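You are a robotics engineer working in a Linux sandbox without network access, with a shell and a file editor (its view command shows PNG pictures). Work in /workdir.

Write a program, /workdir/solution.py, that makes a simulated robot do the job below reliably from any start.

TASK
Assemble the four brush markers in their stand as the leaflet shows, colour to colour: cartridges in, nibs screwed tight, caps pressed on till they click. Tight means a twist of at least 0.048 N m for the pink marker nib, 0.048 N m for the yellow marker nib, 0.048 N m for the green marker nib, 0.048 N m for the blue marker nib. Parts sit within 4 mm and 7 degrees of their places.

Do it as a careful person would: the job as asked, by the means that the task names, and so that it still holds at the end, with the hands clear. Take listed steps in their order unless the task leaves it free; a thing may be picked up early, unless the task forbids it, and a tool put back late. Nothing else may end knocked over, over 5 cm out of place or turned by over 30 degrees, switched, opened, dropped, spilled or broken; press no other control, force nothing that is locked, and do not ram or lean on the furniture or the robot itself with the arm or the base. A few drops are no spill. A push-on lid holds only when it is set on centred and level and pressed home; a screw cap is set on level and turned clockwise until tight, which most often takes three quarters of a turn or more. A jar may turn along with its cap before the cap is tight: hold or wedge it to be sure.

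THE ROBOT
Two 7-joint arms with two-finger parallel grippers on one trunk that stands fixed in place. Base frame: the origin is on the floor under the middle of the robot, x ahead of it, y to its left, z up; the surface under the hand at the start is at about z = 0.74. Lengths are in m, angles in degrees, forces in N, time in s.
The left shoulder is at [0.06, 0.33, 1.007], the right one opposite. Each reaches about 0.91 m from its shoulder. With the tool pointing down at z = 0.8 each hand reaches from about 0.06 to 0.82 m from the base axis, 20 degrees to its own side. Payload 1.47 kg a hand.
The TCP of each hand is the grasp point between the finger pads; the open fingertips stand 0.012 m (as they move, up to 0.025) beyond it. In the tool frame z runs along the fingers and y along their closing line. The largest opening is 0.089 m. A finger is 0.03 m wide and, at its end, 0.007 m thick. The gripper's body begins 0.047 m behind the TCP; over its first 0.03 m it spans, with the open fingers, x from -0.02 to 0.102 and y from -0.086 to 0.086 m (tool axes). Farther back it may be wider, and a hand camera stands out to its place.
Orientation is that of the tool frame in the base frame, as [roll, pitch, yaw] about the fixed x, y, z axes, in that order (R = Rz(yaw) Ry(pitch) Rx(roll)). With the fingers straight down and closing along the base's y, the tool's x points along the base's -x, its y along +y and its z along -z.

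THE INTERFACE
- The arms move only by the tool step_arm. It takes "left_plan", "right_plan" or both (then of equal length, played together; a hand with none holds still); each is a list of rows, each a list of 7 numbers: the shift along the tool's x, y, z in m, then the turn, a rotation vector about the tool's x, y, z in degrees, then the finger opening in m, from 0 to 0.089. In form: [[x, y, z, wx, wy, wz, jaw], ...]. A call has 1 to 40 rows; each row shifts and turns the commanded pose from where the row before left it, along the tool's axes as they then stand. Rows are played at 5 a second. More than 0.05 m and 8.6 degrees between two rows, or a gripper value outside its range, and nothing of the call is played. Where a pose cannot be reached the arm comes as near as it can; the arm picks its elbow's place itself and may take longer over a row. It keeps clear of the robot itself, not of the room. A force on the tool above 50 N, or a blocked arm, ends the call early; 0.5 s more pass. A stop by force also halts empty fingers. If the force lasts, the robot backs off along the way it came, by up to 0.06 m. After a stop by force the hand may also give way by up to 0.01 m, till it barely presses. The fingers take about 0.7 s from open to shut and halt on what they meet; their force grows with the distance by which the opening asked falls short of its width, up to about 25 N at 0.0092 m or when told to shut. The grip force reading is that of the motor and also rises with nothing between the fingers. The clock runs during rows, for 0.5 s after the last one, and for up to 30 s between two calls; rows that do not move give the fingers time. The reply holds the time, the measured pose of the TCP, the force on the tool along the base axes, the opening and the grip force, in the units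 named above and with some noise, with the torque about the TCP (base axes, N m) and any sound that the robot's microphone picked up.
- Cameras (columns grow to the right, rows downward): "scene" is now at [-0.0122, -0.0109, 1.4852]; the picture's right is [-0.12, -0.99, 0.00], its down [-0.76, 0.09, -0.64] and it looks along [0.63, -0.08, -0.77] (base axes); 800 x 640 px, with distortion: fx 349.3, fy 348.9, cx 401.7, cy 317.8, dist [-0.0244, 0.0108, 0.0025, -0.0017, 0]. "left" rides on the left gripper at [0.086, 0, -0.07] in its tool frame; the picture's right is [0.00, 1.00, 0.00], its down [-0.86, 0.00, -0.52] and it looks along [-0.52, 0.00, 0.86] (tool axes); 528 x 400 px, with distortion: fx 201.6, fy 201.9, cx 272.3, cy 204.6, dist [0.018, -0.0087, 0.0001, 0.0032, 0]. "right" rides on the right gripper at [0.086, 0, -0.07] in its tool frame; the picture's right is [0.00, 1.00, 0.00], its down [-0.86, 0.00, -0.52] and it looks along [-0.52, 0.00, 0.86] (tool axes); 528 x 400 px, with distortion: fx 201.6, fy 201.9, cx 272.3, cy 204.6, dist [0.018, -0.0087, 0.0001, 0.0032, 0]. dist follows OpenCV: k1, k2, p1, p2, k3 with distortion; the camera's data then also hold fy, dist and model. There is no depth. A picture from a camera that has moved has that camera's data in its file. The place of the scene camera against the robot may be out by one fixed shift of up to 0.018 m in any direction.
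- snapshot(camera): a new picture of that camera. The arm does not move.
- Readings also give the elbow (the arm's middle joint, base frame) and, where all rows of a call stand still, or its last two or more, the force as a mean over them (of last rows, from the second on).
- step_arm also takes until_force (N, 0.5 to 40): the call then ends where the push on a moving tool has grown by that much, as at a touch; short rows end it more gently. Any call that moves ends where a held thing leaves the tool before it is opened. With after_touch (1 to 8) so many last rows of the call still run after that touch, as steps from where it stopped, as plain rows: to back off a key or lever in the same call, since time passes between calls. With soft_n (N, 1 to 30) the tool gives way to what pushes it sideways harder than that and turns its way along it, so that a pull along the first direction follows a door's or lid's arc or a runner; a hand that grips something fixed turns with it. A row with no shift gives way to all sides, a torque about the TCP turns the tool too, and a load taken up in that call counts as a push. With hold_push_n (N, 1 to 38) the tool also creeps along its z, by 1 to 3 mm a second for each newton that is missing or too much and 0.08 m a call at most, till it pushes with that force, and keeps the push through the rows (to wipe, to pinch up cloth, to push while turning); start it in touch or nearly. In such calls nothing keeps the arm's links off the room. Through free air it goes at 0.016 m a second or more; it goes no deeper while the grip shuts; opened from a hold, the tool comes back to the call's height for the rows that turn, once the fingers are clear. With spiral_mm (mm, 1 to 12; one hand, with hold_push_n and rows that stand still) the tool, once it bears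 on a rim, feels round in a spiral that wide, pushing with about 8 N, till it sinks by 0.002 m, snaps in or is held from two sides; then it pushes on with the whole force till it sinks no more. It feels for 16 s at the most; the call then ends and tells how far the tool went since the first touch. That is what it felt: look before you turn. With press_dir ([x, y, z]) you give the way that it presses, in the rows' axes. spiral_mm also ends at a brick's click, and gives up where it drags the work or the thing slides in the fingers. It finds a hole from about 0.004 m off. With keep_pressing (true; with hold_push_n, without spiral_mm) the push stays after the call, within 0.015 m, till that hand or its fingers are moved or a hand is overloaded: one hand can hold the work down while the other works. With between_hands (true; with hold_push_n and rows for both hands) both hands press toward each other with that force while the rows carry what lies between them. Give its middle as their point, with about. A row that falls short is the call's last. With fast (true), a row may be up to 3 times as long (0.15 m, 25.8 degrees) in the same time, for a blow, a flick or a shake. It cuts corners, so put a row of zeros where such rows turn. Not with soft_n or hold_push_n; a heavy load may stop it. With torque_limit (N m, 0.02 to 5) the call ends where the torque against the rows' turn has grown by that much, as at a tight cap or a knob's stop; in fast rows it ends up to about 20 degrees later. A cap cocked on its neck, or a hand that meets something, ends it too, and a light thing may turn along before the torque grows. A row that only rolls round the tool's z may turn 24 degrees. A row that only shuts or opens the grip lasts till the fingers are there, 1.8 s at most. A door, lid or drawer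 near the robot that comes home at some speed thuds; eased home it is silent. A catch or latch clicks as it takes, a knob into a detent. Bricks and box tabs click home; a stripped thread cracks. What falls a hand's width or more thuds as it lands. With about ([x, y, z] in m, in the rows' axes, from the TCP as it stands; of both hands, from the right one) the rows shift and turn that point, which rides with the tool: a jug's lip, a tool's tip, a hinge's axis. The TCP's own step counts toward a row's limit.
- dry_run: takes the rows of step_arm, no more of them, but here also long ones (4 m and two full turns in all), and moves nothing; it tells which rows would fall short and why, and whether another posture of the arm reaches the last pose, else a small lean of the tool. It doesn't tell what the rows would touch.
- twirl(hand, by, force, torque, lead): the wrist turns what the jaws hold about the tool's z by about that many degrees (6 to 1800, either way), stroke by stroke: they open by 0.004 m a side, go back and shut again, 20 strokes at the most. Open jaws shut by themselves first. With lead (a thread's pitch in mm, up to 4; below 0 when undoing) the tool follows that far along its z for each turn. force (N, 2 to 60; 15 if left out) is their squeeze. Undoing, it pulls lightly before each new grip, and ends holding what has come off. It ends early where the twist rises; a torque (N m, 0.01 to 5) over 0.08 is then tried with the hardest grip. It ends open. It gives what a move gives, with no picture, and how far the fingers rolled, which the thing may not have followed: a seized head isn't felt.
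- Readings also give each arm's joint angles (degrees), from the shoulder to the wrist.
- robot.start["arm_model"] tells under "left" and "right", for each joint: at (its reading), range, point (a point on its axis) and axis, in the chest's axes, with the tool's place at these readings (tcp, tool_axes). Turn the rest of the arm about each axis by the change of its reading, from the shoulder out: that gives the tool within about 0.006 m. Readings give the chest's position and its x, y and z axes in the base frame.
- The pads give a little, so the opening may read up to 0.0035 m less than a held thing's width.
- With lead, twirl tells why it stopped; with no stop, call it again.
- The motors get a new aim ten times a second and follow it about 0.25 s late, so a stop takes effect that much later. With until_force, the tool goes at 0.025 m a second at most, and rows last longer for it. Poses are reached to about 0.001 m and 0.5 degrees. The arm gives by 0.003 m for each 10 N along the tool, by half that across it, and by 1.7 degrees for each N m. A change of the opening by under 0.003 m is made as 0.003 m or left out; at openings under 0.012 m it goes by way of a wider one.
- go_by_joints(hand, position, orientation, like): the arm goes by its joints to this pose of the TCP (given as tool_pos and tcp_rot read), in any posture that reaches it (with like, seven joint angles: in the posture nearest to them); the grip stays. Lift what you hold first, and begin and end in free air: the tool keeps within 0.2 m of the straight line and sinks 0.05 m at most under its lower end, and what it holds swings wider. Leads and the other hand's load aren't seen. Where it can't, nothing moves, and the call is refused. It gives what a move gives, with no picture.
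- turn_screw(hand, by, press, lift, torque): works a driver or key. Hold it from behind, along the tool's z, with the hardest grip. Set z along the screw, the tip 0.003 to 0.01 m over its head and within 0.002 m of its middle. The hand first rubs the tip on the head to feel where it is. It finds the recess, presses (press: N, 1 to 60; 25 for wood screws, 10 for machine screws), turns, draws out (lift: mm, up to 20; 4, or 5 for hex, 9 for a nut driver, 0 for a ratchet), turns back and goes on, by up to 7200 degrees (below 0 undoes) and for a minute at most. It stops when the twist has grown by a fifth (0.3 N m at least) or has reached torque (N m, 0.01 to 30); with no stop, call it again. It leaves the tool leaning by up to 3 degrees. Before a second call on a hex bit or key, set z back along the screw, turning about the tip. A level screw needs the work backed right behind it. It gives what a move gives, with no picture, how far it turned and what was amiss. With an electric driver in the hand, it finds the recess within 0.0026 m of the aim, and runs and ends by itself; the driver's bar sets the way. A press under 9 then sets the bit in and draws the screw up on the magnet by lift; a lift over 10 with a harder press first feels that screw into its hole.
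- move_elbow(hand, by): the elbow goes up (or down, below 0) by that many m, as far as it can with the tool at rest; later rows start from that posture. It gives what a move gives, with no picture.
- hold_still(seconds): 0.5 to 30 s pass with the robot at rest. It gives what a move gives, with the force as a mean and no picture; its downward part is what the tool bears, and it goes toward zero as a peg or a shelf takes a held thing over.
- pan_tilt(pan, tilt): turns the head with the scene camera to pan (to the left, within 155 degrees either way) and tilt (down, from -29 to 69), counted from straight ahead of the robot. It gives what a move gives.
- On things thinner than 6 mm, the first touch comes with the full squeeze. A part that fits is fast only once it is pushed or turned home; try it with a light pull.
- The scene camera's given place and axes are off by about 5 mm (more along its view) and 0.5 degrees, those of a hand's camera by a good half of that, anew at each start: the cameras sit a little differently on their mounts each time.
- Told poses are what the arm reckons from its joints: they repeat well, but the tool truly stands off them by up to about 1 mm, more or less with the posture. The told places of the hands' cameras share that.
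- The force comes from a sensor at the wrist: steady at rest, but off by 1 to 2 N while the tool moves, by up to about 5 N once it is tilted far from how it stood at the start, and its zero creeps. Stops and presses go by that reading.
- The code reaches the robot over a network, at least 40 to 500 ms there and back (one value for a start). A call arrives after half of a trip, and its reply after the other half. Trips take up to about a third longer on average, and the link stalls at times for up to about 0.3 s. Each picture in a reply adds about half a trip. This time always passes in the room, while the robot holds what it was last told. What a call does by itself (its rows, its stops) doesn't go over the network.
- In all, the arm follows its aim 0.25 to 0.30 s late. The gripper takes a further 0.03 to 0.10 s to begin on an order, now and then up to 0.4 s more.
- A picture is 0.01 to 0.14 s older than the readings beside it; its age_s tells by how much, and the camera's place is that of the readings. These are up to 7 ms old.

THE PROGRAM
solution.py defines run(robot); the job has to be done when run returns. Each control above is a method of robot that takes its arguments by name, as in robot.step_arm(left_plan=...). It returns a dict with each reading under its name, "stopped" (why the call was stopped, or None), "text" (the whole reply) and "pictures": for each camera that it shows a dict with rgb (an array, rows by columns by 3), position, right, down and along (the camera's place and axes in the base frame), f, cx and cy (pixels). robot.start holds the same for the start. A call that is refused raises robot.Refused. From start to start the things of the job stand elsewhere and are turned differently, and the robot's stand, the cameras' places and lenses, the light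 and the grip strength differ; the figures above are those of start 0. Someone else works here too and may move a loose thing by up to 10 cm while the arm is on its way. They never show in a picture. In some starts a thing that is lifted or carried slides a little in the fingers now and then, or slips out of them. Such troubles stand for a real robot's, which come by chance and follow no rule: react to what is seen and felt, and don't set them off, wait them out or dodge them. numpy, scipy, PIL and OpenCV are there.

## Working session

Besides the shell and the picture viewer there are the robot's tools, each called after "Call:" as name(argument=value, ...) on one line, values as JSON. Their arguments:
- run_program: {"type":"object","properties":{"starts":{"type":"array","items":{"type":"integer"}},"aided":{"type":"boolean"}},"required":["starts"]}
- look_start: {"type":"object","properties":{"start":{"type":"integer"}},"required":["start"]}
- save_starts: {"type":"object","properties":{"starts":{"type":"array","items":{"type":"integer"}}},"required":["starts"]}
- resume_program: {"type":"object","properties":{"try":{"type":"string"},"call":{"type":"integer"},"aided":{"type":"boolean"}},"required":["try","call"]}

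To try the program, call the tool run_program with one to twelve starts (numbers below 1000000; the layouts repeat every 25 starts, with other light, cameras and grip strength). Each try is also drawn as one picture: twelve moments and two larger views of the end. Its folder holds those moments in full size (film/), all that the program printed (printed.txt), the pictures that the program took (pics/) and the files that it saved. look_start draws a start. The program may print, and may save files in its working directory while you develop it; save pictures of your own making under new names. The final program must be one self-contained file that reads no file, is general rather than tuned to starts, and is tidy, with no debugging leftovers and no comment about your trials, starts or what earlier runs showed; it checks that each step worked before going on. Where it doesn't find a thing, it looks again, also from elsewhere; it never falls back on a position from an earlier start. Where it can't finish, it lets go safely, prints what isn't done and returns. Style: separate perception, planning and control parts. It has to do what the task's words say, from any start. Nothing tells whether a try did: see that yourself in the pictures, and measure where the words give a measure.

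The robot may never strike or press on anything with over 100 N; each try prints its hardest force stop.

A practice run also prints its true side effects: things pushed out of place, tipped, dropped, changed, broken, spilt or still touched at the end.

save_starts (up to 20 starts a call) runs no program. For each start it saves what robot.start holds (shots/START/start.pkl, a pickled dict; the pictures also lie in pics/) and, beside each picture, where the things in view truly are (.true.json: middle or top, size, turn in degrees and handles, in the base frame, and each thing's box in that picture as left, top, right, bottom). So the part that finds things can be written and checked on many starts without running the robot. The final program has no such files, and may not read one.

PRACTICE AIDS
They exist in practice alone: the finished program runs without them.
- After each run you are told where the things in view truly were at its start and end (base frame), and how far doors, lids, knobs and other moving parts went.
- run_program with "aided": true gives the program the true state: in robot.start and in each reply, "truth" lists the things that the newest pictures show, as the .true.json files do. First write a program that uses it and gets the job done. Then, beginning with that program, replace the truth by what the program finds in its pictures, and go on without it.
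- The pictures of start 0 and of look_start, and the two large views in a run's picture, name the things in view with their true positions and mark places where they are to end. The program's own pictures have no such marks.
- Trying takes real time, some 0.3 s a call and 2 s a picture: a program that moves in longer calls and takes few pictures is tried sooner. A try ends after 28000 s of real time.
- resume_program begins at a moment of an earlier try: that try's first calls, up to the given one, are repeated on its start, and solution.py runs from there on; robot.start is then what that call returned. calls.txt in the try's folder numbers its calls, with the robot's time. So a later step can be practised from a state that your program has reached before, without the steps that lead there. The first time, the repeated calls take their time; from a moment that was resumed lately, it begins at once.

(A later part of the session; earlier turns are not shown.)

```bash
cd /workdir && wc -l src/*.py dev/rec.py && cat src/10_model.py
```

```text
   393 src/10_model.py
   707 src/20_perception.py
   474 src/30_planning.py
   180 src/40_control.py
   452 src/50_job.py
    79 dev/rec.py
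  2285 total
"""Assemble four brush markers in their stand: barrels, cartridges, nibs, caps.

The file has four parts: the shapes of the things and of the hand, perception,
planning and control. Lengths are in metres and angles in degrees; a pose is a
4 x 4 matrix in the base frame.
"""
import collections
import contextlib
import functools
import itertools
from dataclasses import dataclass, field, replace

import cv2
import numpy as np
from scipy import ndimage
from scipy.spatial.transform import Rotation

# =============================================================================
# Geometry and shapes
# =============================================================================

MM = 0.001
UP = np.array([0.0, 0.0, 1.0])
HANDS = ("left", "right")
COLOURS = ("pink", "yellow", "green", "blue")

TABLE_Z = 0.74
STAND_SIZE = np.array([260, 96, 38]) * MM
STAND_TOP = TABLE_Z + STAND_SIZE[2]
HOLE_DEPTH = 26 * MM
HOLE_FLOOR = STAND_TOP - HOLE_DEPTH
HOLE_RADIUS = 10.25 * MM
HOLES = np.array([(x, 8, 0) for x in (-96, -32, 32, 96)]) * MM
LABELS = HOLES - np.array([0, 40.5, 0]) * MM
BOARD_SIZE = np.array([300, 260]) * MM
SOCKET_BOARD_TOP, STUD_BOARD_TOP = TABLE_Z + 20 * MM, TABLE_Z + 9 * MM
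STUDS = np.array([(x, y, 0) for x in (-60, 55) for y in (-90, -30, 30, 90)]) * MM
STUD_RADIUS, STUD_HEIGHT = 5.5 * MM, 7 * MM
LEAFLET_WIDTH, LEAFLET_SLANT, LEAFLET_LEAN = 0.42, 0.31, 23.0


class Setback(Exception):
    """A step did not work out; the job may try it again."""


def unit(v):
    v = np.asarray(v, float)
    return v / np.linalg.norm(v, axis=-1, keepdims=True)


def dot(a, b):
    return np.sum(a * b, axis=-1)


def heading(azimuth):
    a = np.radians(azimuth)
    return np.stack([np.cos(a), np.sin(a), np.zeros_like(a)], axis=-1)


def azimuth_of(v):
    return np.degrees(np.arctan2(v[..., 1], v[..., 0]))


def angle_between(a, b):
    return np.degrees(np.arccos(np.clip(dot(unit(a), unit(b)), -1, 1)))


def turn(vector):
    """Rotation matrix of a rotation vector."""
    return Rotation.from_rotvec(vector, degrees=True).as_matrix()


def frame(z, x):
    """Axes with the given z, and with x as near to the given one as can be."""
    z, x = np.broadcast_arrays(unit(z), np.asarray(x, float))
    x = unit(x - z * dot(x, z)[..., None])
    return np.stack([x, np.cross(z, x), z], axis=-1)


def leaning(azimuth, tilt):
    """Tool axes with the fingers tilted from straight down toward an azimuth, camera uppermost."""
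    out, t = heading(azimuth), np.radians(tilt)[..., None]
    return frame(out * np.sin(t) - UP * np.cos(t), out * np.cos(t) + UP * np.sin(t))


def make_pose(position, axes=np.eye(3)):
    position, axes = np.asarray(position, float), np.asarray(axes, float)
    pose = np.zeros(np.broadcast_shapes(position.shape[:-1], axes.shape[:-2]) + (4, 4))
    pose[..., :3, :3], pose[..., :3, 3], pose[..., 3, 3] = axes, position, 1
    return pose


def shifted(pose, vector):
    return make_pose(pose[..., :3, 3] + vector, pose[..., :3, :3])


def transform(pose, points):
    """Points (n, 3) given in the frame of one pose or of many, in the outer frame."""
    return points @ np.swapaxes(pose[..., :3, :3], -1, -2) + pose[..., None, :3, 3]


class Box:
    def __init__(self, pose, size):
        self.pose, self.half = pose, np.asarray(size, float) / 2
        self.centre, self.bound = pose[:3, 3], np.linalg.norm(self.half)

    @classmethod
    def between(cls, low, high):
        low, high = np.asarray(low, float), np.asarray(high, float)
        return cls(make_pose((low + high) / 2), np.abs(high - low))

    def placed(self, pose):
        return Box(pose @ self.pose, 2 * self.half)

    def distance(self, points):
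        out = np.abs((points - self.centre) @ self.pose[:3, :3]) - self.half
        return np.linalg.norm(np.maximum(out, 0), axis=-1) + np.minimum(out.max(axis=-1), 0)

    def skin(self, spacing):
        """Points on the faces, no farther apart than the spacing."""
        ticks = [np.linspace(-1, 1, int(np.ceil(2 * h / spacing)) + 1) for h in self.half]
        grid = np.array(list(itertools.product(*ticks)))
        return transform(self.pose, grid[np.abs(grid).max(axis=1) == 1] * self.half)


class Rod:
    def __init__(self, start, end, radius):
        self.centre, self.axis = (start + end) / 2, unit(end - start)
        self.half, self.radius = np.linalg.norm(end - start) / 2, radius
        self.bound = np.hypot(self.half, radius)

    def distance(self, points):
        v = points - self.centre
        along = v @ self.axis
        across = np.sqrt(np.maximum(dot(v, v) - along ** 2, 0)) - self.radius
        along = np.abs(along) - self.half
        outside = np.hypot(np.maximum(along, 0), np.maximum(across, 0))
        return outside + np.minimum(np.maximum(along, across), 0)


class Ball:
    def __init__(self, centre, radius):
        self.centre, self.bound = centre, radius

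    def distance(self, points):
        return np.linalg.norm(points - self.centre, axis=-1) - self.bound


@dataclass(frozen=True, eq=False)
class Kind:
    """A solid of revolution. Stations count along its axis from its foot, the end that goes in first."""
    name: str
    sections: np.ndarray    # rows of (first station, last station, first radius, last radius)
    bands: np.ndarray       # rows of the stations between which it is not of its own colour
    handles: int = 1        # by how many of its sections, counted from the foot, the fingers can take it

    @property
    def length(self):
        return self.sections[-1, 1]

    @property
    def radius(self):
        return self.sections[0, 2]

    @property
    def shank(self):
        """The length of its first section."""
        return self.sections[0, 1]

    def radius_at(self, stations):
        return np.interp(stations, self.sections[:, :2].ravel(), self.sections[:, 2:].ravel())

    def is_coloured(self, stations, margin=0.0):
        stations = np.asarray(stations)[..., None]
        return np.all((stations < self.bands[:, 0] - margin) | (stations > self.bands[:, 1] + margin), axis=-1)

    def topped(self, upper, station):
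        """What shows of it with another part's foot at a station: a thin part goes into it, a wide one over it."""
        cut = station if upper.radius >= self.radius else self.length
        sections = [(s0, min(s1, cut), r0, r1) for s0, s1, r0, r1 in self.sections if s0 < cut]
        sections += [(max(s0 + station, cut), s1 + station, r0, r1) for s0, s1, r0, r1 in upper.sections]
        bands = [band for band in self.bands if band[0] < cut] + [band for band in upper.bands + station if band[0] > cut]
        return Kind("marker", np.array(sections), np.array(bands))


def define_kind(name, sections, bands, handles=1):
    return Kind(name, np.array(sections) * MM, np.array(bands) * MM, handles)


BARREL = define_kind("barrel", [(0, 75, 9.75, 9.75), (75, 83, 7.5, 7.5)], bands=[(53, 73)])
CARTRIDGE = define_kind("cartridge", [(0, 62, 5.25, 5.25)], bands=[(1.5, 8), (54, 60.5)])
NIB = define_kind("nib", [(0, 26, 9.75, 9.75), (26, 34, 6.75, 6.75), (34, 41, 6.75, 3.5),
                          (41, 47, 3.3, 3.2), (47, 59, 3.2, 0.5)], bands=[(40.5, 44.5)], handles=2)
CAP = define_kind("cap", [(0, 43, 9.9, 9.25)], bands=[(2.5, 6)])
KINDS = (BARREL, CARTRIDGE, NIB, CAP)


@dataclass(frozen=True, eq=False)
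class Step:
    """A step of the leaflet. Heights count from the floor of the stand's hole to the foot of the part."""
    name: str
    kind: Kind              # the part that it adds or works on
    shape: Kind             # the marker after the step
    mouth: float = 0.0      # above this the part can touch nothing
    narrows: float = 0.0    # from here down it has to be centred
    inside: float = 0.0     # below this it has passed every rim
    end: float = 0.0        # here the fingers let it go


def define_steps():
    filled = BARREL.topped(CARTRIDGE, 36 * MM)
    tight = filled.topped(NIB, 76 * MM)
    capped = tight.topped(CAP, 102 * MM)
    return (Step("barrel in the stand", BARREL, BARREL, 26 * MM, 26 * MM, 16 * MM, 0.0),
            Step("cartridge in", CARTRIDGE, filled, 83 * MM, 83 * MM, 66 * MM, 52 * MM),
            Step("nib set on", NIB, filled.topped(NIB, 81.5 * MM), 98 * MM, 86 * MM, 86 * MM, 81.5 * MM),
            Step("nib screwed tight", NIB, tight, end=76 * MM),
            Step("cap set on", CAP, capped, 135 * MM, 110 * MM, 106 * MM, 102 * MM),
            Step("cap pressed home", CAP, capped, end=102 * MM))


STEPS = SET_BARREL, SET_CARTRIDGE, SET_NIB, TIGHTEN, SET_CAP, PRESS_CAP = define_steps()


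@dataclass(frozen=True, eq=False)
class Part:
    kind: Kind
    colour: str
    foot: np.ndarray
    axis: np.ndarray
    handle: int = 0     # the section by which the fingers take it

    def __str__(self):
        return f"{self.colour} {self.kind.name}"

    def at(self, stations):
        return self.foot + np.multiply.outer(stations, self.axis)

    @property
    def middle(self):
        return self.at(self.kind.length / 2)

    @property
    def width(self):
        """The opening of the fingers that hold it."""
        return 2 * self.kind.sections[self.handle, 2]

    @property
    def tilt(self):
        return angle_between(self.axis, UP)

    @property
    def lowest(self):
        sink = self.kind.sections[:, 2:].ravel() * np.sqrt(max(0.0, 1 - self.axis[2] ** 2))
        return (self.at(self.kind.sections[:, :2].ravel())[:, 2] - sink).min()

    @property
    def is_lying(self):
        return 45 < self.tilt < 135

    def moved(self, vector):
        return replace(self, foot=self.foot + vector)

    def placed(self, pose):
        return replace(self, foot=pose[:3, :3] @ self.foot + pose[:3, 3], axis=pose[:3, :3] @ self.axis)

    def solids(self):
        return [Rod(self.at(s0), self.at(s1), max(r0, r1)) for s0, s1, r0, r1 in self.kind.sections]


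@dataclass(eq=False)
class Stand:
    """The stand. Its x runs along the row of holes and its y from the labels to the holes."""
    pose: np.ndarray    # of the middle of its top face
    order: tuple        # the colours of the labels along x

    def hole(self, colour):
        return transform(self.pose, HOLES)[self.order.index(colour)]

    def solid(self):
        return slab(STAND_SIZE).placed(self.pose)


@dataclass(eq=False)
class Board:
    """A board on which parts are laid out: a thick one with sockets or a thin one with studs."""
    pose: np.ndarray    # of the middle of its top face
    studded: bool

    @property
    def size(self):
        return np.array([*BOARD_SIZE, self.pose[2, 3] - TABLE_Z])

    def solid(self):
        return slab(self.size).placed(self.pose)

    def studs(self):
        feet = transform(self.pose, STUDS) if self.studded else []
        return [Rod(foot, foot + STUD_HEIGHT * UP, STUD_RADIUS) for foot in feet]


def slab(size):
    """A box that hangs under the origin."""
    return Box(make_pose(-UP * size[2] / 2), size)


@dataclass(eq=False)
class Spot:
    """A patch of a part's colour that has not been made out yet."""
    colour: str
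    place: np.ndarray
    solids: list


@dataclass(eq=False)
class World:
    """What is known of the table."""
    stand: Stand = None
    leaflet: Box = None
    boards: list = field(default_factory=list)
    loose: dict = field(default_factory=dict)       # parts by (kind, colour)
    spots: list = field(default_factory=list)
    last_seen: dict = field(default_factory=dict)   # their places, kept when all else is looked at anew
    progress: dict = field(default_factory=lambda: dict.fromkeys(COLOURS, 0))   # steps done for each colour

    def note(self, part):
        self.loose[part.kind, part.colour] = part
        self.last_seen[part.kind, part.colour] = part.middle

    def marker(self, colour, steps=None):
        """The marker as it would stand upright in its hole after so many steps."""
        steps = self.progress[colour] if steps is None else steps
        return Part(STEPS[steps - 1].shape, colour, self.stand.hole(colour) - UP * HOLE_DEPTH, UP)

    def markers(self):
        return [self.marker(colour) for colour in COLOURS if self.progress[colour]]

    def loose_kinds(self, colour):
        built_in = {step.kind for step in STEPS[:self.progress[colour]]}
        return [kind for kind in KINDS if kind not in built_in]

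    def ground(self):
        """What parts may lie on. Until the stand is found, all that may be on the table counts as ground."""
        top = TABLE_Z if self.stand else TABLE_Z + 0.12
        table = Box.between([-0.3, -1.2, TABLE_Z - 0.1], [1.5, 1.2, top])
        return [table] + [thing.solid() for thing in (self.stand, *self.boards) if thing]

    def level_at(self, points):
        """The height of the highest ground under any of the points."""
        low = np.atleast_2d(points) * [1, 1, 0] + UP * (TABLE_Z - MM / 10)
        return max([TABLE_Z] + [box.centre[2] + box.half[2] for box in self.ground() if box.distance(low).min() < MM])

    def has_sockets_at(self, point):
        return abs(self.level_at(point) - SOCKET_BOARD_TOP) < MM

    def things(self):
        """The solids of all that stands or lies on the ground."""
        solids = [solid for part in (*self.loose.values(), *self.markers()) for solid in part.solids()]
        solids += [solid for spot in self.spots for solid in spot.solids]
        solids += [stud for board in self.boards for stud in board.studs()]
        return solids + ([self.leaflet] if self.leaflet else [])


# The hand, in the tool frame.
JAW_OPEN = 0.089
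PAD_HALF_WIDTH = 15.2 * MM
PAD_LENGTH = 39 * MM
CAMERA_POSE = make_pose([0.086, 0, -0.07], frame([-0.517, 0, 0.856], [0, 1, 0]))


def fingertip(jaw):
    """How far the fingertips stand beyond the TCP; they swing on 55 mm links."""
    return (55 * np.sqrt(1 - (jaw / 0.110 - 0.149) ** 2) - 30.8) * MM


def finger_boxes(jaw):
    """Per finger: its tip, its pad and the linkage behind, which widens in steps."""
    tip = fingertip(jaw) / MM
    steps = [(15.2, 0, 7, tip, tip - 19), (15.2, 0, 8.5, tip - 19, tip - 39), (17, 2, 26, tip - 39, tip - 50),
             (18, 4, 36, tip - 50, tip - 58), (19, 4, 44, tip - 58, -95)]
    return [[Box.between(np.array([-x, side * (jaw / MM / 2 + y0), z0]) * MM,
                         np.array([x, side * (jaw / MM / 2 + y1), z1]) * MM) for side in (-1, 1)]
            for x, y0, y1, z0, z1 in steps]


PALM = Box.between(np.array([-22, -52, -47]) * MM, np.array([34, 52, -100]) * MM)
MOTOR = Box.between(np.array([-39, -52, -100]) * MM, np.array([39, 52, -150]) * MM)
CAMERA_BODY = Box.between(np.array([72, -14, -62]) * MM, np.array([103, 14, -95]) * MM)
CAMERA_STALK = Box.between(np.array([34, -8, -85]) * MM, np.array([80, 8, -120]) * MM)


def hand_boxes(jaw):
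    return [box for pair in finger_boxes(jaw) for box in pair] + [PALM, MOTOR, CAMERA_BODY, CAMERA_STALK]
```

```bash
cd /workdir && cat src/40_control.py
```

```text
# =============================================================================
# Control
# =============================================================================

TOUCH = 3.0                 # newtons that count as having met something
LEG = 40                    # degrees of a joint in one call; the robot does not take longer ways straight
SIDE_STIFFNESS = 6700.0     # newtons per metre by which the arm gives across the tool


class Rig:
    """The robot with its latest readings."""

    def __init__(self, robot):
        self.robot, self.readings = robot, robot.start
        self.clicks = 0     # how many the microphone has picked up

    def call(self, control, **arguments):
        try:
            self.readings = getattr(self.robot, control)(**arguments)
        except self.robot.Refused as refusal:
            raise Setback(f"{control} was refused: {refusal}") from refusal
        sounds = self.readings["text"].partition("heard")[2]
        self.clicks += "snap" in sounds or "click" in sounds
        return self.readings

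    def picture(self, camera):
        return self.robot.snapshot(camera=camera)["pictures"][camera]


class Arm:
    """Moves of one arm and its hand, and the pictures of its camera."""

    def __init__(self, rig, hand):
        self.rig, self.hand = rig, hand
        self.chain = Chain(rig.robot.start, hand)
        self.jaw = JAW_OPEN
        self.load = None    # the loose part in the fingers, in the tool frame
        self.parked = False
        self.refused = []   # postures to which the robot would not go
        self.mount = self.gains = None

    def reading(self, name):
        return np.array(self.rig.readings[f"{self.hand}_{name}"])

    @property
    def pose(self):
        axes = Rotation.from_euler("xyz", self.reading("tcp_rot"), degrees=True).as_matrix()
        return make_pose(self.reading("tool_pos"), axes)

    @property
    def posture(self):
        return self.reading("joint angles")

    @property
    def width(self):
        return float(self.reading("width"))

    def twist(self, point):
        """The torque on the hand about the upright line through a point."""
        return (self.reading("ft_torque") + np.cross(self.pose[:3, 3] - point, self.reading("ft_force")))[2]

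    # --- Moves

    def checked(self, reply, may_stop):
        """Whether a move was stopped. A lost load, or a stop that wasn't asked for, is a setback."""
        if self.load and self.width < self.load.width / 2:
            lost, self.load = self.load, None
            raise Setback(f"the {lost} slipped out of the fingers")
        if reply["stopped"] and not may_stop:
            raise Setback(f"the {self.hand} arm was stopped: {reply['stopped']}")
        return bool(reply["stopped"])

    def follow(self, poses, rest=0, **options):
        """Go through poses, one a row, and rest for some rows; tells whether a limit in the options ended it."""
        steps = np.linalg.inv([self.pose, *poses][:-1]) @ poses if len(poses) else []
        rows = [[*step[:3, 3], *Rotation.from_matrix(step[:3, :3]).as_rotvec(degrees=True)] for step in steps]
        plan = [[float(x) for x in (*row, self.jaw)] for row in rows + [[0] * 6] * rest]
        for first in range(0, len(plan), 40):
            reply = self.rig.call("step_arm", **{f"{self.hand}_plan": plan[first:first + 40]}, **options)
            if self.checked(reply, "until_force" in options or "torque_limit" in options):
                return True
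        return False

    def move_to(self, pose, speed=0.15, rest=0, **options):
        """Go straight to a pose. What the last move fell short by is made up for."""
        now = self.pose
        shift = pose[:3, 3] - now[:3, 3]
        rotation = Rotation.from_matrix(pose[:3, :3] @ now[:3, :3].T).as_rotvec(degrees=True)
        count = int(max(np.linalg.norm(shift) / (speed / 5), np.linalg.norm(rotation) / 7)) + 1
        shares = np.arange(1, count + 1)[:, None] / count
        return self.follow(make_pose(now[:3, 3] + shares * shift, turn(shares * rotation) @ now[:3, :3]), rest, **options)

    def rest(self):
        self.follow([], rest=2)

    def set_jaw(self, jaw):
        self.jaw = jaw
        self.follow([], rest=1)

    def rise_to(self, height, speed=0.12):
        pose = self.pose
        if pose[2, 3] < height:
            self.move_to(shifted(pose, UP * (height - pose[2, 3])), speed)

    def sink(self, pose, stops=(), force=TOUCH):
        """Come down to a pose, halting at some heights above it to get back on line; tells whether it met something."""
        for height in (*stops, 0.0):
            goal, free = shifted(pose, UP * height), self.reading("ft_force")[2]
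            if goal[2, 3] < self.pose[2, 3] + MM and self.move_to(goal, speed=0.025, until_force=force):
                stopped_at = self.pose[2, 3]
                if (self.move_to(goal, speed=0.01, until_force=force) or self.pose[2, 3] > stopped_at
                        or self.reading("ft_force")[2] - free > force / 2):
                    return True
        if np.linalg.norm(self.pose[:3, 3] - pose[:3, 3]) > 4 * MM:
            raise Setback(f"the {self.hand} arm does not reach its aim")
        return False

    def go_to_posture(self, goal):
        """Go straight by the joints, in short legs."""
        start, self.parked = self.posture, False
        count = int(np.abs(goal - start).max() / LEG) + 1
        for share in np.arange(1, count + 1) / count:
            self.go_by_joints(start + share * (goal - start))

    def go_by_joints(self, goal, splits=2):
        """One leg, or two halves of it where the robot will not do it at once."""
        tool = self.chain.forward(goal)[0][0]
        angles = Rotation.from_matrix(tool[:3, :3]).as_euler("xyz", degrees=True)
        try:
            reply = self.rig.call("go_by_joints", hand=self.hand, position=tool[:3, 3].tolist(),
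                                  orientation=angles.tolist(), like=goal.tolist())
        except Setback:
            if not splits:
                raise
            self.go_by_joints((self.posture + goal) / 2, splits - 1)
            self.go_by_joints(goal, splits - 1)
        else:
            self.checked(reply, may_stop=False)

    # --- The fingers

    def grip(self, width):
        """Shut the fingers on something round, and give way to it if they came down off its middle."""
        self.rest()
        free = self.reading("ft_force")
        self.set_jaw(0.0)
        for _ in range(3):
            self.rest()
            closing = self.pose[:3, 1]
            push = (self.reading("ft_force") - free) @ closing
            if abs(push) < 1.5:
                break
            self.move_to(shifted(self.pose, closing * np.clip(push / SIDE_STIFFNESS, -2 * MM, 2 * MM)))
        if abs(self.width - width) > 3 * MM:
            raise Setback(f"the fingers shut to {self.width / MM:.0f} mm on a part of {width / MM:.0f} mm")

    def let_go(self):
        self.load = None
        self.set_jaw(min(JAW_OPEN, self.width + RELEASE_GAP))

    # --- The camera

    def picture(self):
        """A picture taken at rest, with the pose of the tool."""
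        self.rest()
        return self.rig.picture(self.hand), self.pose

    def view(self, picture, tool):
        """A picture's view of the room, without the hand and its load."""
        view = hand_view(picture, tool, self.mount, self.gains, self.width)
        if self.load:
            view.clear[part_mask(view, self.load.placed(tool), 3)] = 0
        return view

    def check_load(self, pictures):
        """Measure how the load lies in the fingers."""
        load = measure_load([View(picture, self.mount, self.gains) for picture, _ in pictures], self.load)
        if load is None:
            raise Setback(f"the {self.load} is not seen in the fingers")
        self.load = load
```

```bash
cd /workdir && cat src/50_job.py
```

```text
# =============================================================================
# The job
# =============================================================================

TRIES = 6                   # for each step of each marker
SNUG = 0.06                 # N m: a little over what the task asks
TIGHT = 0.14                # N m: the nib is at the end of its thread, which bears much more
THREAD_PITCH = 2 * MM
THREAD_TURN = 1070          # from a nib that is set on to one that is tight
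CLEAR_HEIGHT = 0.93         # of a TCP that is above all on the table
SEARCH_RING = np.vstack([circle(1.3 * MM, count=6), circle(2.6 * MM, count=10)])


class Job:
    def __init__(self, robot):
        self.rig = Rig(robot)
        self.arms = [Arm(self.rig, hand) for hand in HANDS]
        self.world = World()
        self.scene_shift = np.zeros(3)      # what the head's camera is out by
        self.failed_picks = []
        self.turned = dict.fromkeys(COLOURS, 0.0)   # how far each nib has been screwed on
        self.clicked = set()                        # the colours of the caps that were heard to go home

    # --- Getting about

    def other(self, arm):
        return self.arms[1 - self.arms.index(arm)]

    def planner(self, arm):
        other = self.other(arm)
        return Planner(arm.chain, arm.posture, self.world, other.chain.solids(other.posture, other.width),
                       self.failed_picks, arm.refused)

    def travel(self, arm, reach):
        route = reach and self.planner(arm).route(reach.above, arm.width, arm.load)
        if not route:
            raise Setback(f"no free way for the {arm.hand} arm")
        arm.refused.append(reach.above)
        for posture in route:
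            arm.go_to_posture(posture)
        arm.refused.pop()

    def park(self, arm):
        if not arm.parked:
            self.travel(arm, self.planner(arm).park(np.sign(arm.chain.shoulder[1])))
            arm.parked = True

    def arms_for(self, place):
        """The arms, first the one nearer to a place, each with the other one out of its way."""
        for arm in sorted(self.arms, key=lambda arm: np.linalg.norm(place - arm.chain.shoulder) + 0.05 * arm.parked):
            self.park(self.other(arm))
            yield arm

    # --- Looking

    def take_pictures(self, arm, reach):
        if arm.jaw < JAW_OPEN:
            arm.set_jaw(JAW_OPEN)
        self.travel(arm, reach)
        first = arm.picture()
        arm.move_to(shifted(reach.pose, reach.pose[:3, 1] * BASELINE))
        return [first, arm.picture()]

    def look(self, place, distance, slant, azimuth=None, side=0):
        """Two views of a place by whichever empty hand gets there, from its shoulder's side unless told otherwise."""
        for arm in self.arms_for(place):
            facing = azimuth_of(place - arm.chain.shoulder) if azimuth is None else azimuth
            reach = not arm.load and self.planner(arm).look(place, distance, slant, facing + side)
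            if reach:
                return [arm.view(*picture) for picture in self.take_pictures(arm, reach)]
        raise Setback("no hand can look there")

    def calibrate(self, arm):
        """Find how a hand's camera sits and what the light is like, while it looks at the stand."""
        self.park(self.other(arm))
        place = self.world.stand.pose[:3, 3]
        for slant in (5, 20, 35):
            reach = self.planner(arm).look(place, 0.2, slant, azimuth_of(place - arm.chain.shoulder))
            pictures = self.take_pictures(arm, reach)
            arm.gains = white_balance(pictures[0][0])
            arm.mount = find_camera_mount([picture for picture, _ in pictures], arm.width)
            if arm.mount is not None:
                stand = measure_stand([arm.view(*picture) for picture in pictures], self.world.stand)
                if stand:
                    return stand
        arm.mount = None
        raise Setback(f"the {arm.hand} hand's camera does not show the fingers and the stand")

    def scene_view(self, picture):
        return View(picture, shifted(camera_pose(picture), self.scene_shift), white_balance(picture))

    def survey(self):
        """Take in the whole table with the head's camera, with both arms out of the way."""
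        for arm in self.arms:
            self.park(arm)
        for pan, tilt in ((0, 50), (-20, 42), (20, 58)):
            self.rig.call("pan_tilt", pan=pan, tilt=tilt)
            picture = self.rig.picture("scene")
            if note_scene(self.scene_view(picture), self.world):
                break
        else:
            raise Setback("the stand is not in sight")
        new_arms = [arm for arm in self.arms[::-1] if arm.mount is None]
        if new_arms:
            seen = self.world.stand
            for arm in new_arms:
                self.world.stand = self.calibrate(arm)
            self.scene_shift += (self.world.stand.pose - seen.pose)[:3, 3] * [1, 1, 0]
            note_scene(self.scene_view(picture), self.world)

    def inspect(self):
        """Look at the stand from the front, and correct what is known of it and of its markers."""
        world = self.world
        views = self.look(world.stand.pose[:3, 3] + UP * 0.055, 0.2, 50, azimuth_of(world.stand.pose[:3, 1]))
        world.stand = measure_stand(views, world.stand) or world.stand
        for colour, done in world.progress.items():
            seen = steps_seen(views, world, colour)
            if seen > done and STEPS[seen - 1] is TIGHTEN:
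                seen -= 1       # tightness has to be felt
            if seen != min(done, STEPS.index(PRESS_CAP)):
                print(f"The {colour} marker looks {seen} steps done, not {done}.")
                world.progress[colour] = seen

    def look_for(self, kind, colour, place, standing, side):
        """The part, seen from close by and from a good side, if it is near the place."""
        for _ in range(3):
            target = place * [1, 1, 0] + UP * (self.world.level_at(place) + (40 * MM if standing else 10 * MM))
            views = self.look(target, *((0.21, 38) if standing else (0.18, 5)), side=side)
            part = next((p for p in note_parts(views, place, self.world) if p.kind is kind and p.colour == colour), None)
            if part is None or (np.linalg.norm((part.middle - place)[:2]) < 40 * MM and (standing or part.is_lying)):
                break
            place, standing = part.middle, not part.is_lying
        return part

    def look_round(self):
        """Wide looks from above at the stand and the boards, which also show what the stand hides from the head."""
        world = self.world
        for thing in (world.stand, *world.boards):
            with contextlib.suppress(Setback):
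                for view in self.look(thing.pose[:3, 3] + [0.04, 0, 0], 0.27, 0):
                    world.spots += find_spots(view, world)

    def locate(self, kind, colour):
        """Look for a part where it is likely to be; then look round, and again from other sides."""
        for side in (0, 50, -50):
            visited = []
            while places := [(place, standing) for place, standing in likely_places(self.world, kind, colour)
                             if all(np.linalg.norm((place - other)[:2]) > 40 * MM for other in visited)]:
                visited.append(places[0][0])
                part = self.look_for(kind, colour, *places[0], side)
                if part:
                    return part
            if side == 0:
                self.look_round()
        raise Setback(f"the {colour} {kind.name} was not found")

    # --- Handling parts

    def come_round(self, arm, reach, part, sunk):
        """Bring the open fingers round a part, after a last look at it from just above."""
        arm.set_jaw(reach.jaw)
        self.travel(arm, reach)
        top = part.at(np.array([0, part.kind.length]))[:, 2].max() + part.kind.radius * part.is_lying
        hover = shifted(reach.pose, UP * min(reach.rise, top + 30 * MM - reach.pose[2, 3]))
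        if arm.sink(hover):
            raise Setback(f"the fingers met something above the {part}")
        seen = measure_again(arm.view(*arm.picture()), part, sunk)
        if seen is None:
            raise Setback(f"the {part} is no longer where it was")
        pose = holding(reach.load, seen, reach.pose[:3, 1])
        if arm.sink(pose, stops=[hover[2, 3] - pose[2, 3] - 6 * MM, 8 * MM]):
            if arm.pose[2, 3] - pose[2, 3] > 2 * MM:
                raise Setback(f"the fingers met something beside the {part}")
            arm.rise_to(arm.pose[2, 3] + MM)
        return seen

    def pick(self, arm, reach, part):
        self.failed_picks.append(reach.pose)
        part = self.come_round(arm, reach, part, sunk_length(part.kind, part.axis))
        arm.grip(reach.load.width)
        arm.load = between_pads(replace(part, handle=reach.load.handle), arm.pose)
        arm.check_load([arm.picture()])
        del self.world.loose[part.kind, part.colour]
        arm.rise_to(arm.pose[2, 3] + 20 * MM, speed=0.04)
        arm.rise_to(reach.pose[2, 3] + reach.rise)
        arm.check_load([arm.picture()])
        self.failed_picks.pop()

    def lay_down(self, arm):
        reach = self.planner(arm).laying(arm.load)
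        self.travel(arm, reach)
        arm.sink(shifted(reach.pose, -3 * MM * UP), stops=[20 * MM])
        part = arm.load.placed(arm.pose)
        arm.let_go()
        self.world.note(replace(part, handle=0))
        arm.rise_to(reach.pose[2, 3] + reach.rise)

    def make_handy(self, part):
        """Lay a part that can't be taken to its place, or else one that is in its way, somewhere better."""
        points = part.at(np.linspace(0, part.kind.length, 7))[None]
        near = [(clearance(other.solids(), points)[0], other) for other in self.world.loose.values() if other is not part]
        for moved in [part] + [other for gap, other in sorted(near, key=lambda pair: pair[0]) if gap < 30 * MM]:
            for arm in self.arms_for(moved.middle):
                reach = self.planner(arm).clearing(moved)
                if reach:
                    self.pick(arm, reach, moved)
                    return self.lay_down(arm)
        raise Setback(f"there is no way to take the {part}")

    def fetch(self, step, colour):
        """Take the part for a step so that it can be put in its place; gives the arm that has it."""
        for _ in range(4):
            part = self.locate(step.kind, colour)
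            for arm in self.arms_for(part.middle):
                reach = self.planner(arm).fetching(part, step)
                if reach:
                    self.pick(arm, reach, part)
                    return arm
            self.make_handy(part)
        raise Setback(f"there is no way to bring the {colour} {step.kind.name} to its place")

    # --- The steps

    def take_aim(self, arm, step):
        """Carry the load over its place and look at that from both sides; gives the reach and the point to aim at."""
        self.park(self.other(arm))
        reach = self.planner(arm).placing(arm.load, step)
        self.travel(arm, reach)
        above, pictures = shifted(reach.pose, UP * reach.rise), []
        for pose in lookouts(above):
            arm.move_to(pose)
            pictures.append(arm.picture())
        arm.check_load(pictures)
        aim = measure_aim([arm.view(*picture) for picture in pictures], self.world, step, arm.load.colour)
        if aim is None:
            raise Setback(f"the place for the {arm.load} is not as expected")
        return reach, aim

    def put_in(self, arm, step):
        """Lower the load into its place; where it stops on a rim, feel round for the opening."""
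        reach, aim = self.take_aim(arm, step)

        def pose_at(height, offset=0.0):
            foot = aim * [1, 1, 0] + UP * (HOLE_FLOOR + height) + offset
            return holding(arm.load, replace(arm.load, foot=foot, axis=UP), reach.pose[:3, 1])

        def foot_height():
            return arm.load.placed(arm.pose).foot[2] - HOLE_FLOOR

        arm.move_to(pose_at(step.end + reach.rise))
        arm.sink(pose_at(step.mouth + 8 * MM))
        arm.check_load([arm.picture()])
        deepest = step.end - (0.0 if step is SET_CARTRIDGE else 9 * MM)
        stops = sorted({step.mouth + 2 * MM, step.narrows + 5 * MM, step.narrows + 2 * MM}, reverse=True)
        for offset in (np.zeros(3), *SEARCH_RING):
            touched = arm.sink(pose_at(deepest, offset), [height - deepest for height in stops], force=4.0)
            if not touched and step is not SET_CARTRIDGE:
                raise Setback(f"the {arm.load} meets nothing at its place")
            if foot_height() < step.inside:
                return reach
            stops = [foot_height() + 2.5 * MM, foot_height() + 1.5 * MM]
            arm.move_to(pose_at(stops[0], offset))
        raise Setback(f"the {arm.load} does not go in")

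    def add_part(self, step, colour):
        arm = self.fetch(step, colour)
        clicks = self.rig.clicks
        try:
            reach = self.put_in(arm, step)
        except Setback as setback:
            if not arm.load:
                raise
            print(f"Looking again, as {setback}.")
            arm.rise_to(CLEAR_HEIGHT)
            self.survey()
            self.inspect()
            reach = self.put_in(arm, step)
        arm.load = None
        self.turned[colour] *= step is not SET_NIB
        if step is SET_CAP:
            self.press(arm, colour, clicks, (10, 14))
        arm.let_go()
        arm.rise_to(reach.pose[2, 3] + reach.rise)

    def press(self, arm, colour, clicks, forces):
        """Press a cap down, harder each time, until there are more clicks than there were."""
        for force in forces:
            if self.rig.clicks == clicks:
                arm.move_to(shifted(arm.pose, -12 * MM * UP), speed=0.005, until_force=force)
        if self.rig.clicks > clicks:
            self.clicked.add(colour)
        else:
            self.clicked.discard(colour)

    def press_home(self, colour):
        """Press a cap that has not clicked yet from above, with the shut fingertips."""
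        marker = self.world.marker(colour)
        for arm in () if colour in self.clicked else self.arms_for(marker.foot):
            reach = self.planner(arm).pressing(marker)
            if reach:
                arm.set_jaw(reach.jaw)
                self.travel(arm, reach)
                clicks = self.rig.clicks
                if arm.sink(shifted(reach.pose, -6 * MM * UP), stops=[18 * MM]):
                    self.press(arm, colour, clicks, (12, 22, 32))
                arm.rise_to(reach.pose[2, 3] + reach.rise)
                break
        if colour not in self.clicked:
            raise Setback(f"the {colour} cap does not click")

    def tighten(self, colour):
        """One hand holds the barrel while the other screws the nib on, stroke by stroke."""
        marker = self.world.marker(colour)
        nib = Part(NIB, colour, marker.at(SET_NIB.end), UP)
        turner = min(self.arms, key=lambda arm: np.linalg.norm(nib.foot - arm.chain.shoulder))
        holder = self.other(turner)
        self.park(turner)
        hold = self.planner(holder).steadying(marker)
        if hold is None:
            raise Setback(f"there is no way to hold the {marker}")
        self.come_round(holder, hold, marker, HOLE_DEPTH)
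        holder.grip(marker.width)
        reach = self.planner(turner).screwing(nib)
        if reach is None:
            raise Setback(f"there is no way to turn the {nib}")
        self.screw(turner, reach, nib)
        turner.rise_to(reach.pose[2, 3] + reach.rise)
        holder.let_go()
        self.park(turner)
        holder.rise_to(hold.pose[2, 3] + hold.rise)

    def screw(self, arm, reach, nib):
        def arc(first, last, per_row):
            """Poses round the nib that follow it down as far as it has been screwed."""
            angles = np.linspace(first, last, int(np.ceil(abs(last - first) / per_row)) + 1)[1:]
            sunk = min(self.turned[nib.colour], THREAD_TURN) / 360 * THREAD_PITCH
            return np.array([shifted(turned_about(pose, nib.foot, angle), -UP * sunk) for angle in angles])

        def angle_now():
            return (azimuth_of(arm.pose[:3, 1]) - azimuth_of(pose[:3, 1]) + 180) % 360 - 180

        stroke, pictures = reach.stroke, []
        pose = shifted(reach.pose, UP * reach.rise)
        arm.set_jaw(reach.jaw)
        self.travel(arm, reach)
        for first, last in ((0, -stroke), (-stroke, stroke)):
            arm.follow(arc(first, last, 20), fast=True)
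            pictures.append(arm.picture())
        nib = measure_nib([arm.view(*picture) for picture in pictures], nib)
        if nib is None:
            raise Setback("the nib is not on its barrel")
        pose = holding(reach.load, nib, pose[:3, 1])
        if arm.sink(arc(0, stroke, stroke)[-1], stops=[30 * MM, 8 * MM]):
            raise Setback(f"the fingers met something beside the {nib}")
        for _ in range(int(1.8 * THREAD_TURN / (2 * stroke)) + 1):
            slack = arm.twist(nib.foot)
            arm.set_jaw(0.0)
            if abs(arm.width - nib.width) > 3 * MM:
                raise Setback(f"the fingers do not hold the {nib}")
            poses = arc(stroke, -stroke, 8 if self.turned[nib.colour] + 2 * stroke < 0.9 * THREAD_TURN else 5)
            lead = np.linspace(0, 2 * stroke / 360 * THREAD_PITCH, len(poses))
            tight = (arm.follow(shifted(poses, -np.outer(lead, UP)), torque_limit=SNUG)
                     and self.turn_home(arm, nib, slack, room=angle_now() + stroke))
            self.turned[nib.colour] += stroke - angle_now()
            twist = arm.twist(nib.foot)
            arm.set_jaw(reach.jaw)
            if tight and twist - arm.twist(nib.foot) > SNUG:
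                return
            arm.follow(arc(angle_now(), stroke + 0.1, 20), fast=True)
        raise Setback(f"the {nib} does not get tight")

    @staticmethod
    def turn_home(arm, nib, slack, room):
        """Turn on in small steps, within so many degrees, while the nib drags; tells whether it came to its end."""
        twists = []
        for _ in range(int(room / 2)):
            arm.follow([turned_about(arm.pose, nib.foot, -2)])
            twists.append(arm.twist(nib.foot) - slack)
            if twists[-1] > TIGHT or (len(twists) >= 14 and min(twists[-12:]) > SNUG):
                return True
            if len(twists) >= 4 and max(twists[-2:]) < SNUG / 2:
                break
        return False

    # --- The whole

    def withdraw(self):
        """Get both hands up and empty: a part that one of them carries is laid down."""
        for arm in sorted(self.arms, key=lambda arm: -arm.pose[2, 3]):
            if arm.jaw == 0 and not arm.load:
                arm.let_go()
            arm.rise_to(CLEAR_HEIGHT)
            if not arm.load:
                self.park(arm)
        for arm in self.arms:
            if arm.load:
                self.lay_down(arm)

    def next_task(self, failures):
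        """The earliest step that is still to do, for the marker at which it has failed least; or None."""
        tasks = [(STEPS[done], colour) for colour, done in self.world.progress.items() if done < len(STEPS)]
        tasks = [task for task in tasks if failures[task] < TRIES]
        return min(tasks, key=lambda task: (STEPS.index(task[0]), failures[task]), default=None)

    def work(self, step, colour):
        if step is TIGHTEN:
            self.tighten(colour)
        elif step is PRESS_CAP:
            self.press_home(colour)
        else:
            self.add_part(step, colour)

    def do(self):
        failures, unsure, mishaps = collections.Counter(), True, 0
        while mishaps < TRIES and (task := self.next_task(failures)):
            step, colour = task
            try:
                if unsure:
                    mishaps += 1
                    self.withdraw()
                    self.survey()
                    if any(failures.values()):
                        self.inspect()
                    unsure, mishaps = False, 0
                    continue
                failures[task] += 1
                self.work(step, colour)
                self.world.progress[colour] += 1
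                following = self.next_task(failures)
                if not following or following[0] is not step:
                    self.inspect()
            except Setback as setback:
                print(f"Setback at '{step.name}', {colour}: {setback}.")
                unsure = True

    def wind_up(self):
        """Leave the hands empty and clear, and tell what is not done."""
        for move in (self.withdraw, *(functools.partial(self.park, arm) for arm in self.arms)):
            try:
                move()
            except Setback as setback:
                print(f"While clearing the hands: {setback}.")
        left = [f"{colour}: {step.name}" for colour, done in self.world.progress.items() for step in STEPS[done:]]
        print("Not done: " + "; ".join(left) if left else "All four markers are assembled.")


def run(robot):
    job = Job(robot)
    try:
        job.do()
    finally:
        job.wind_up()
```

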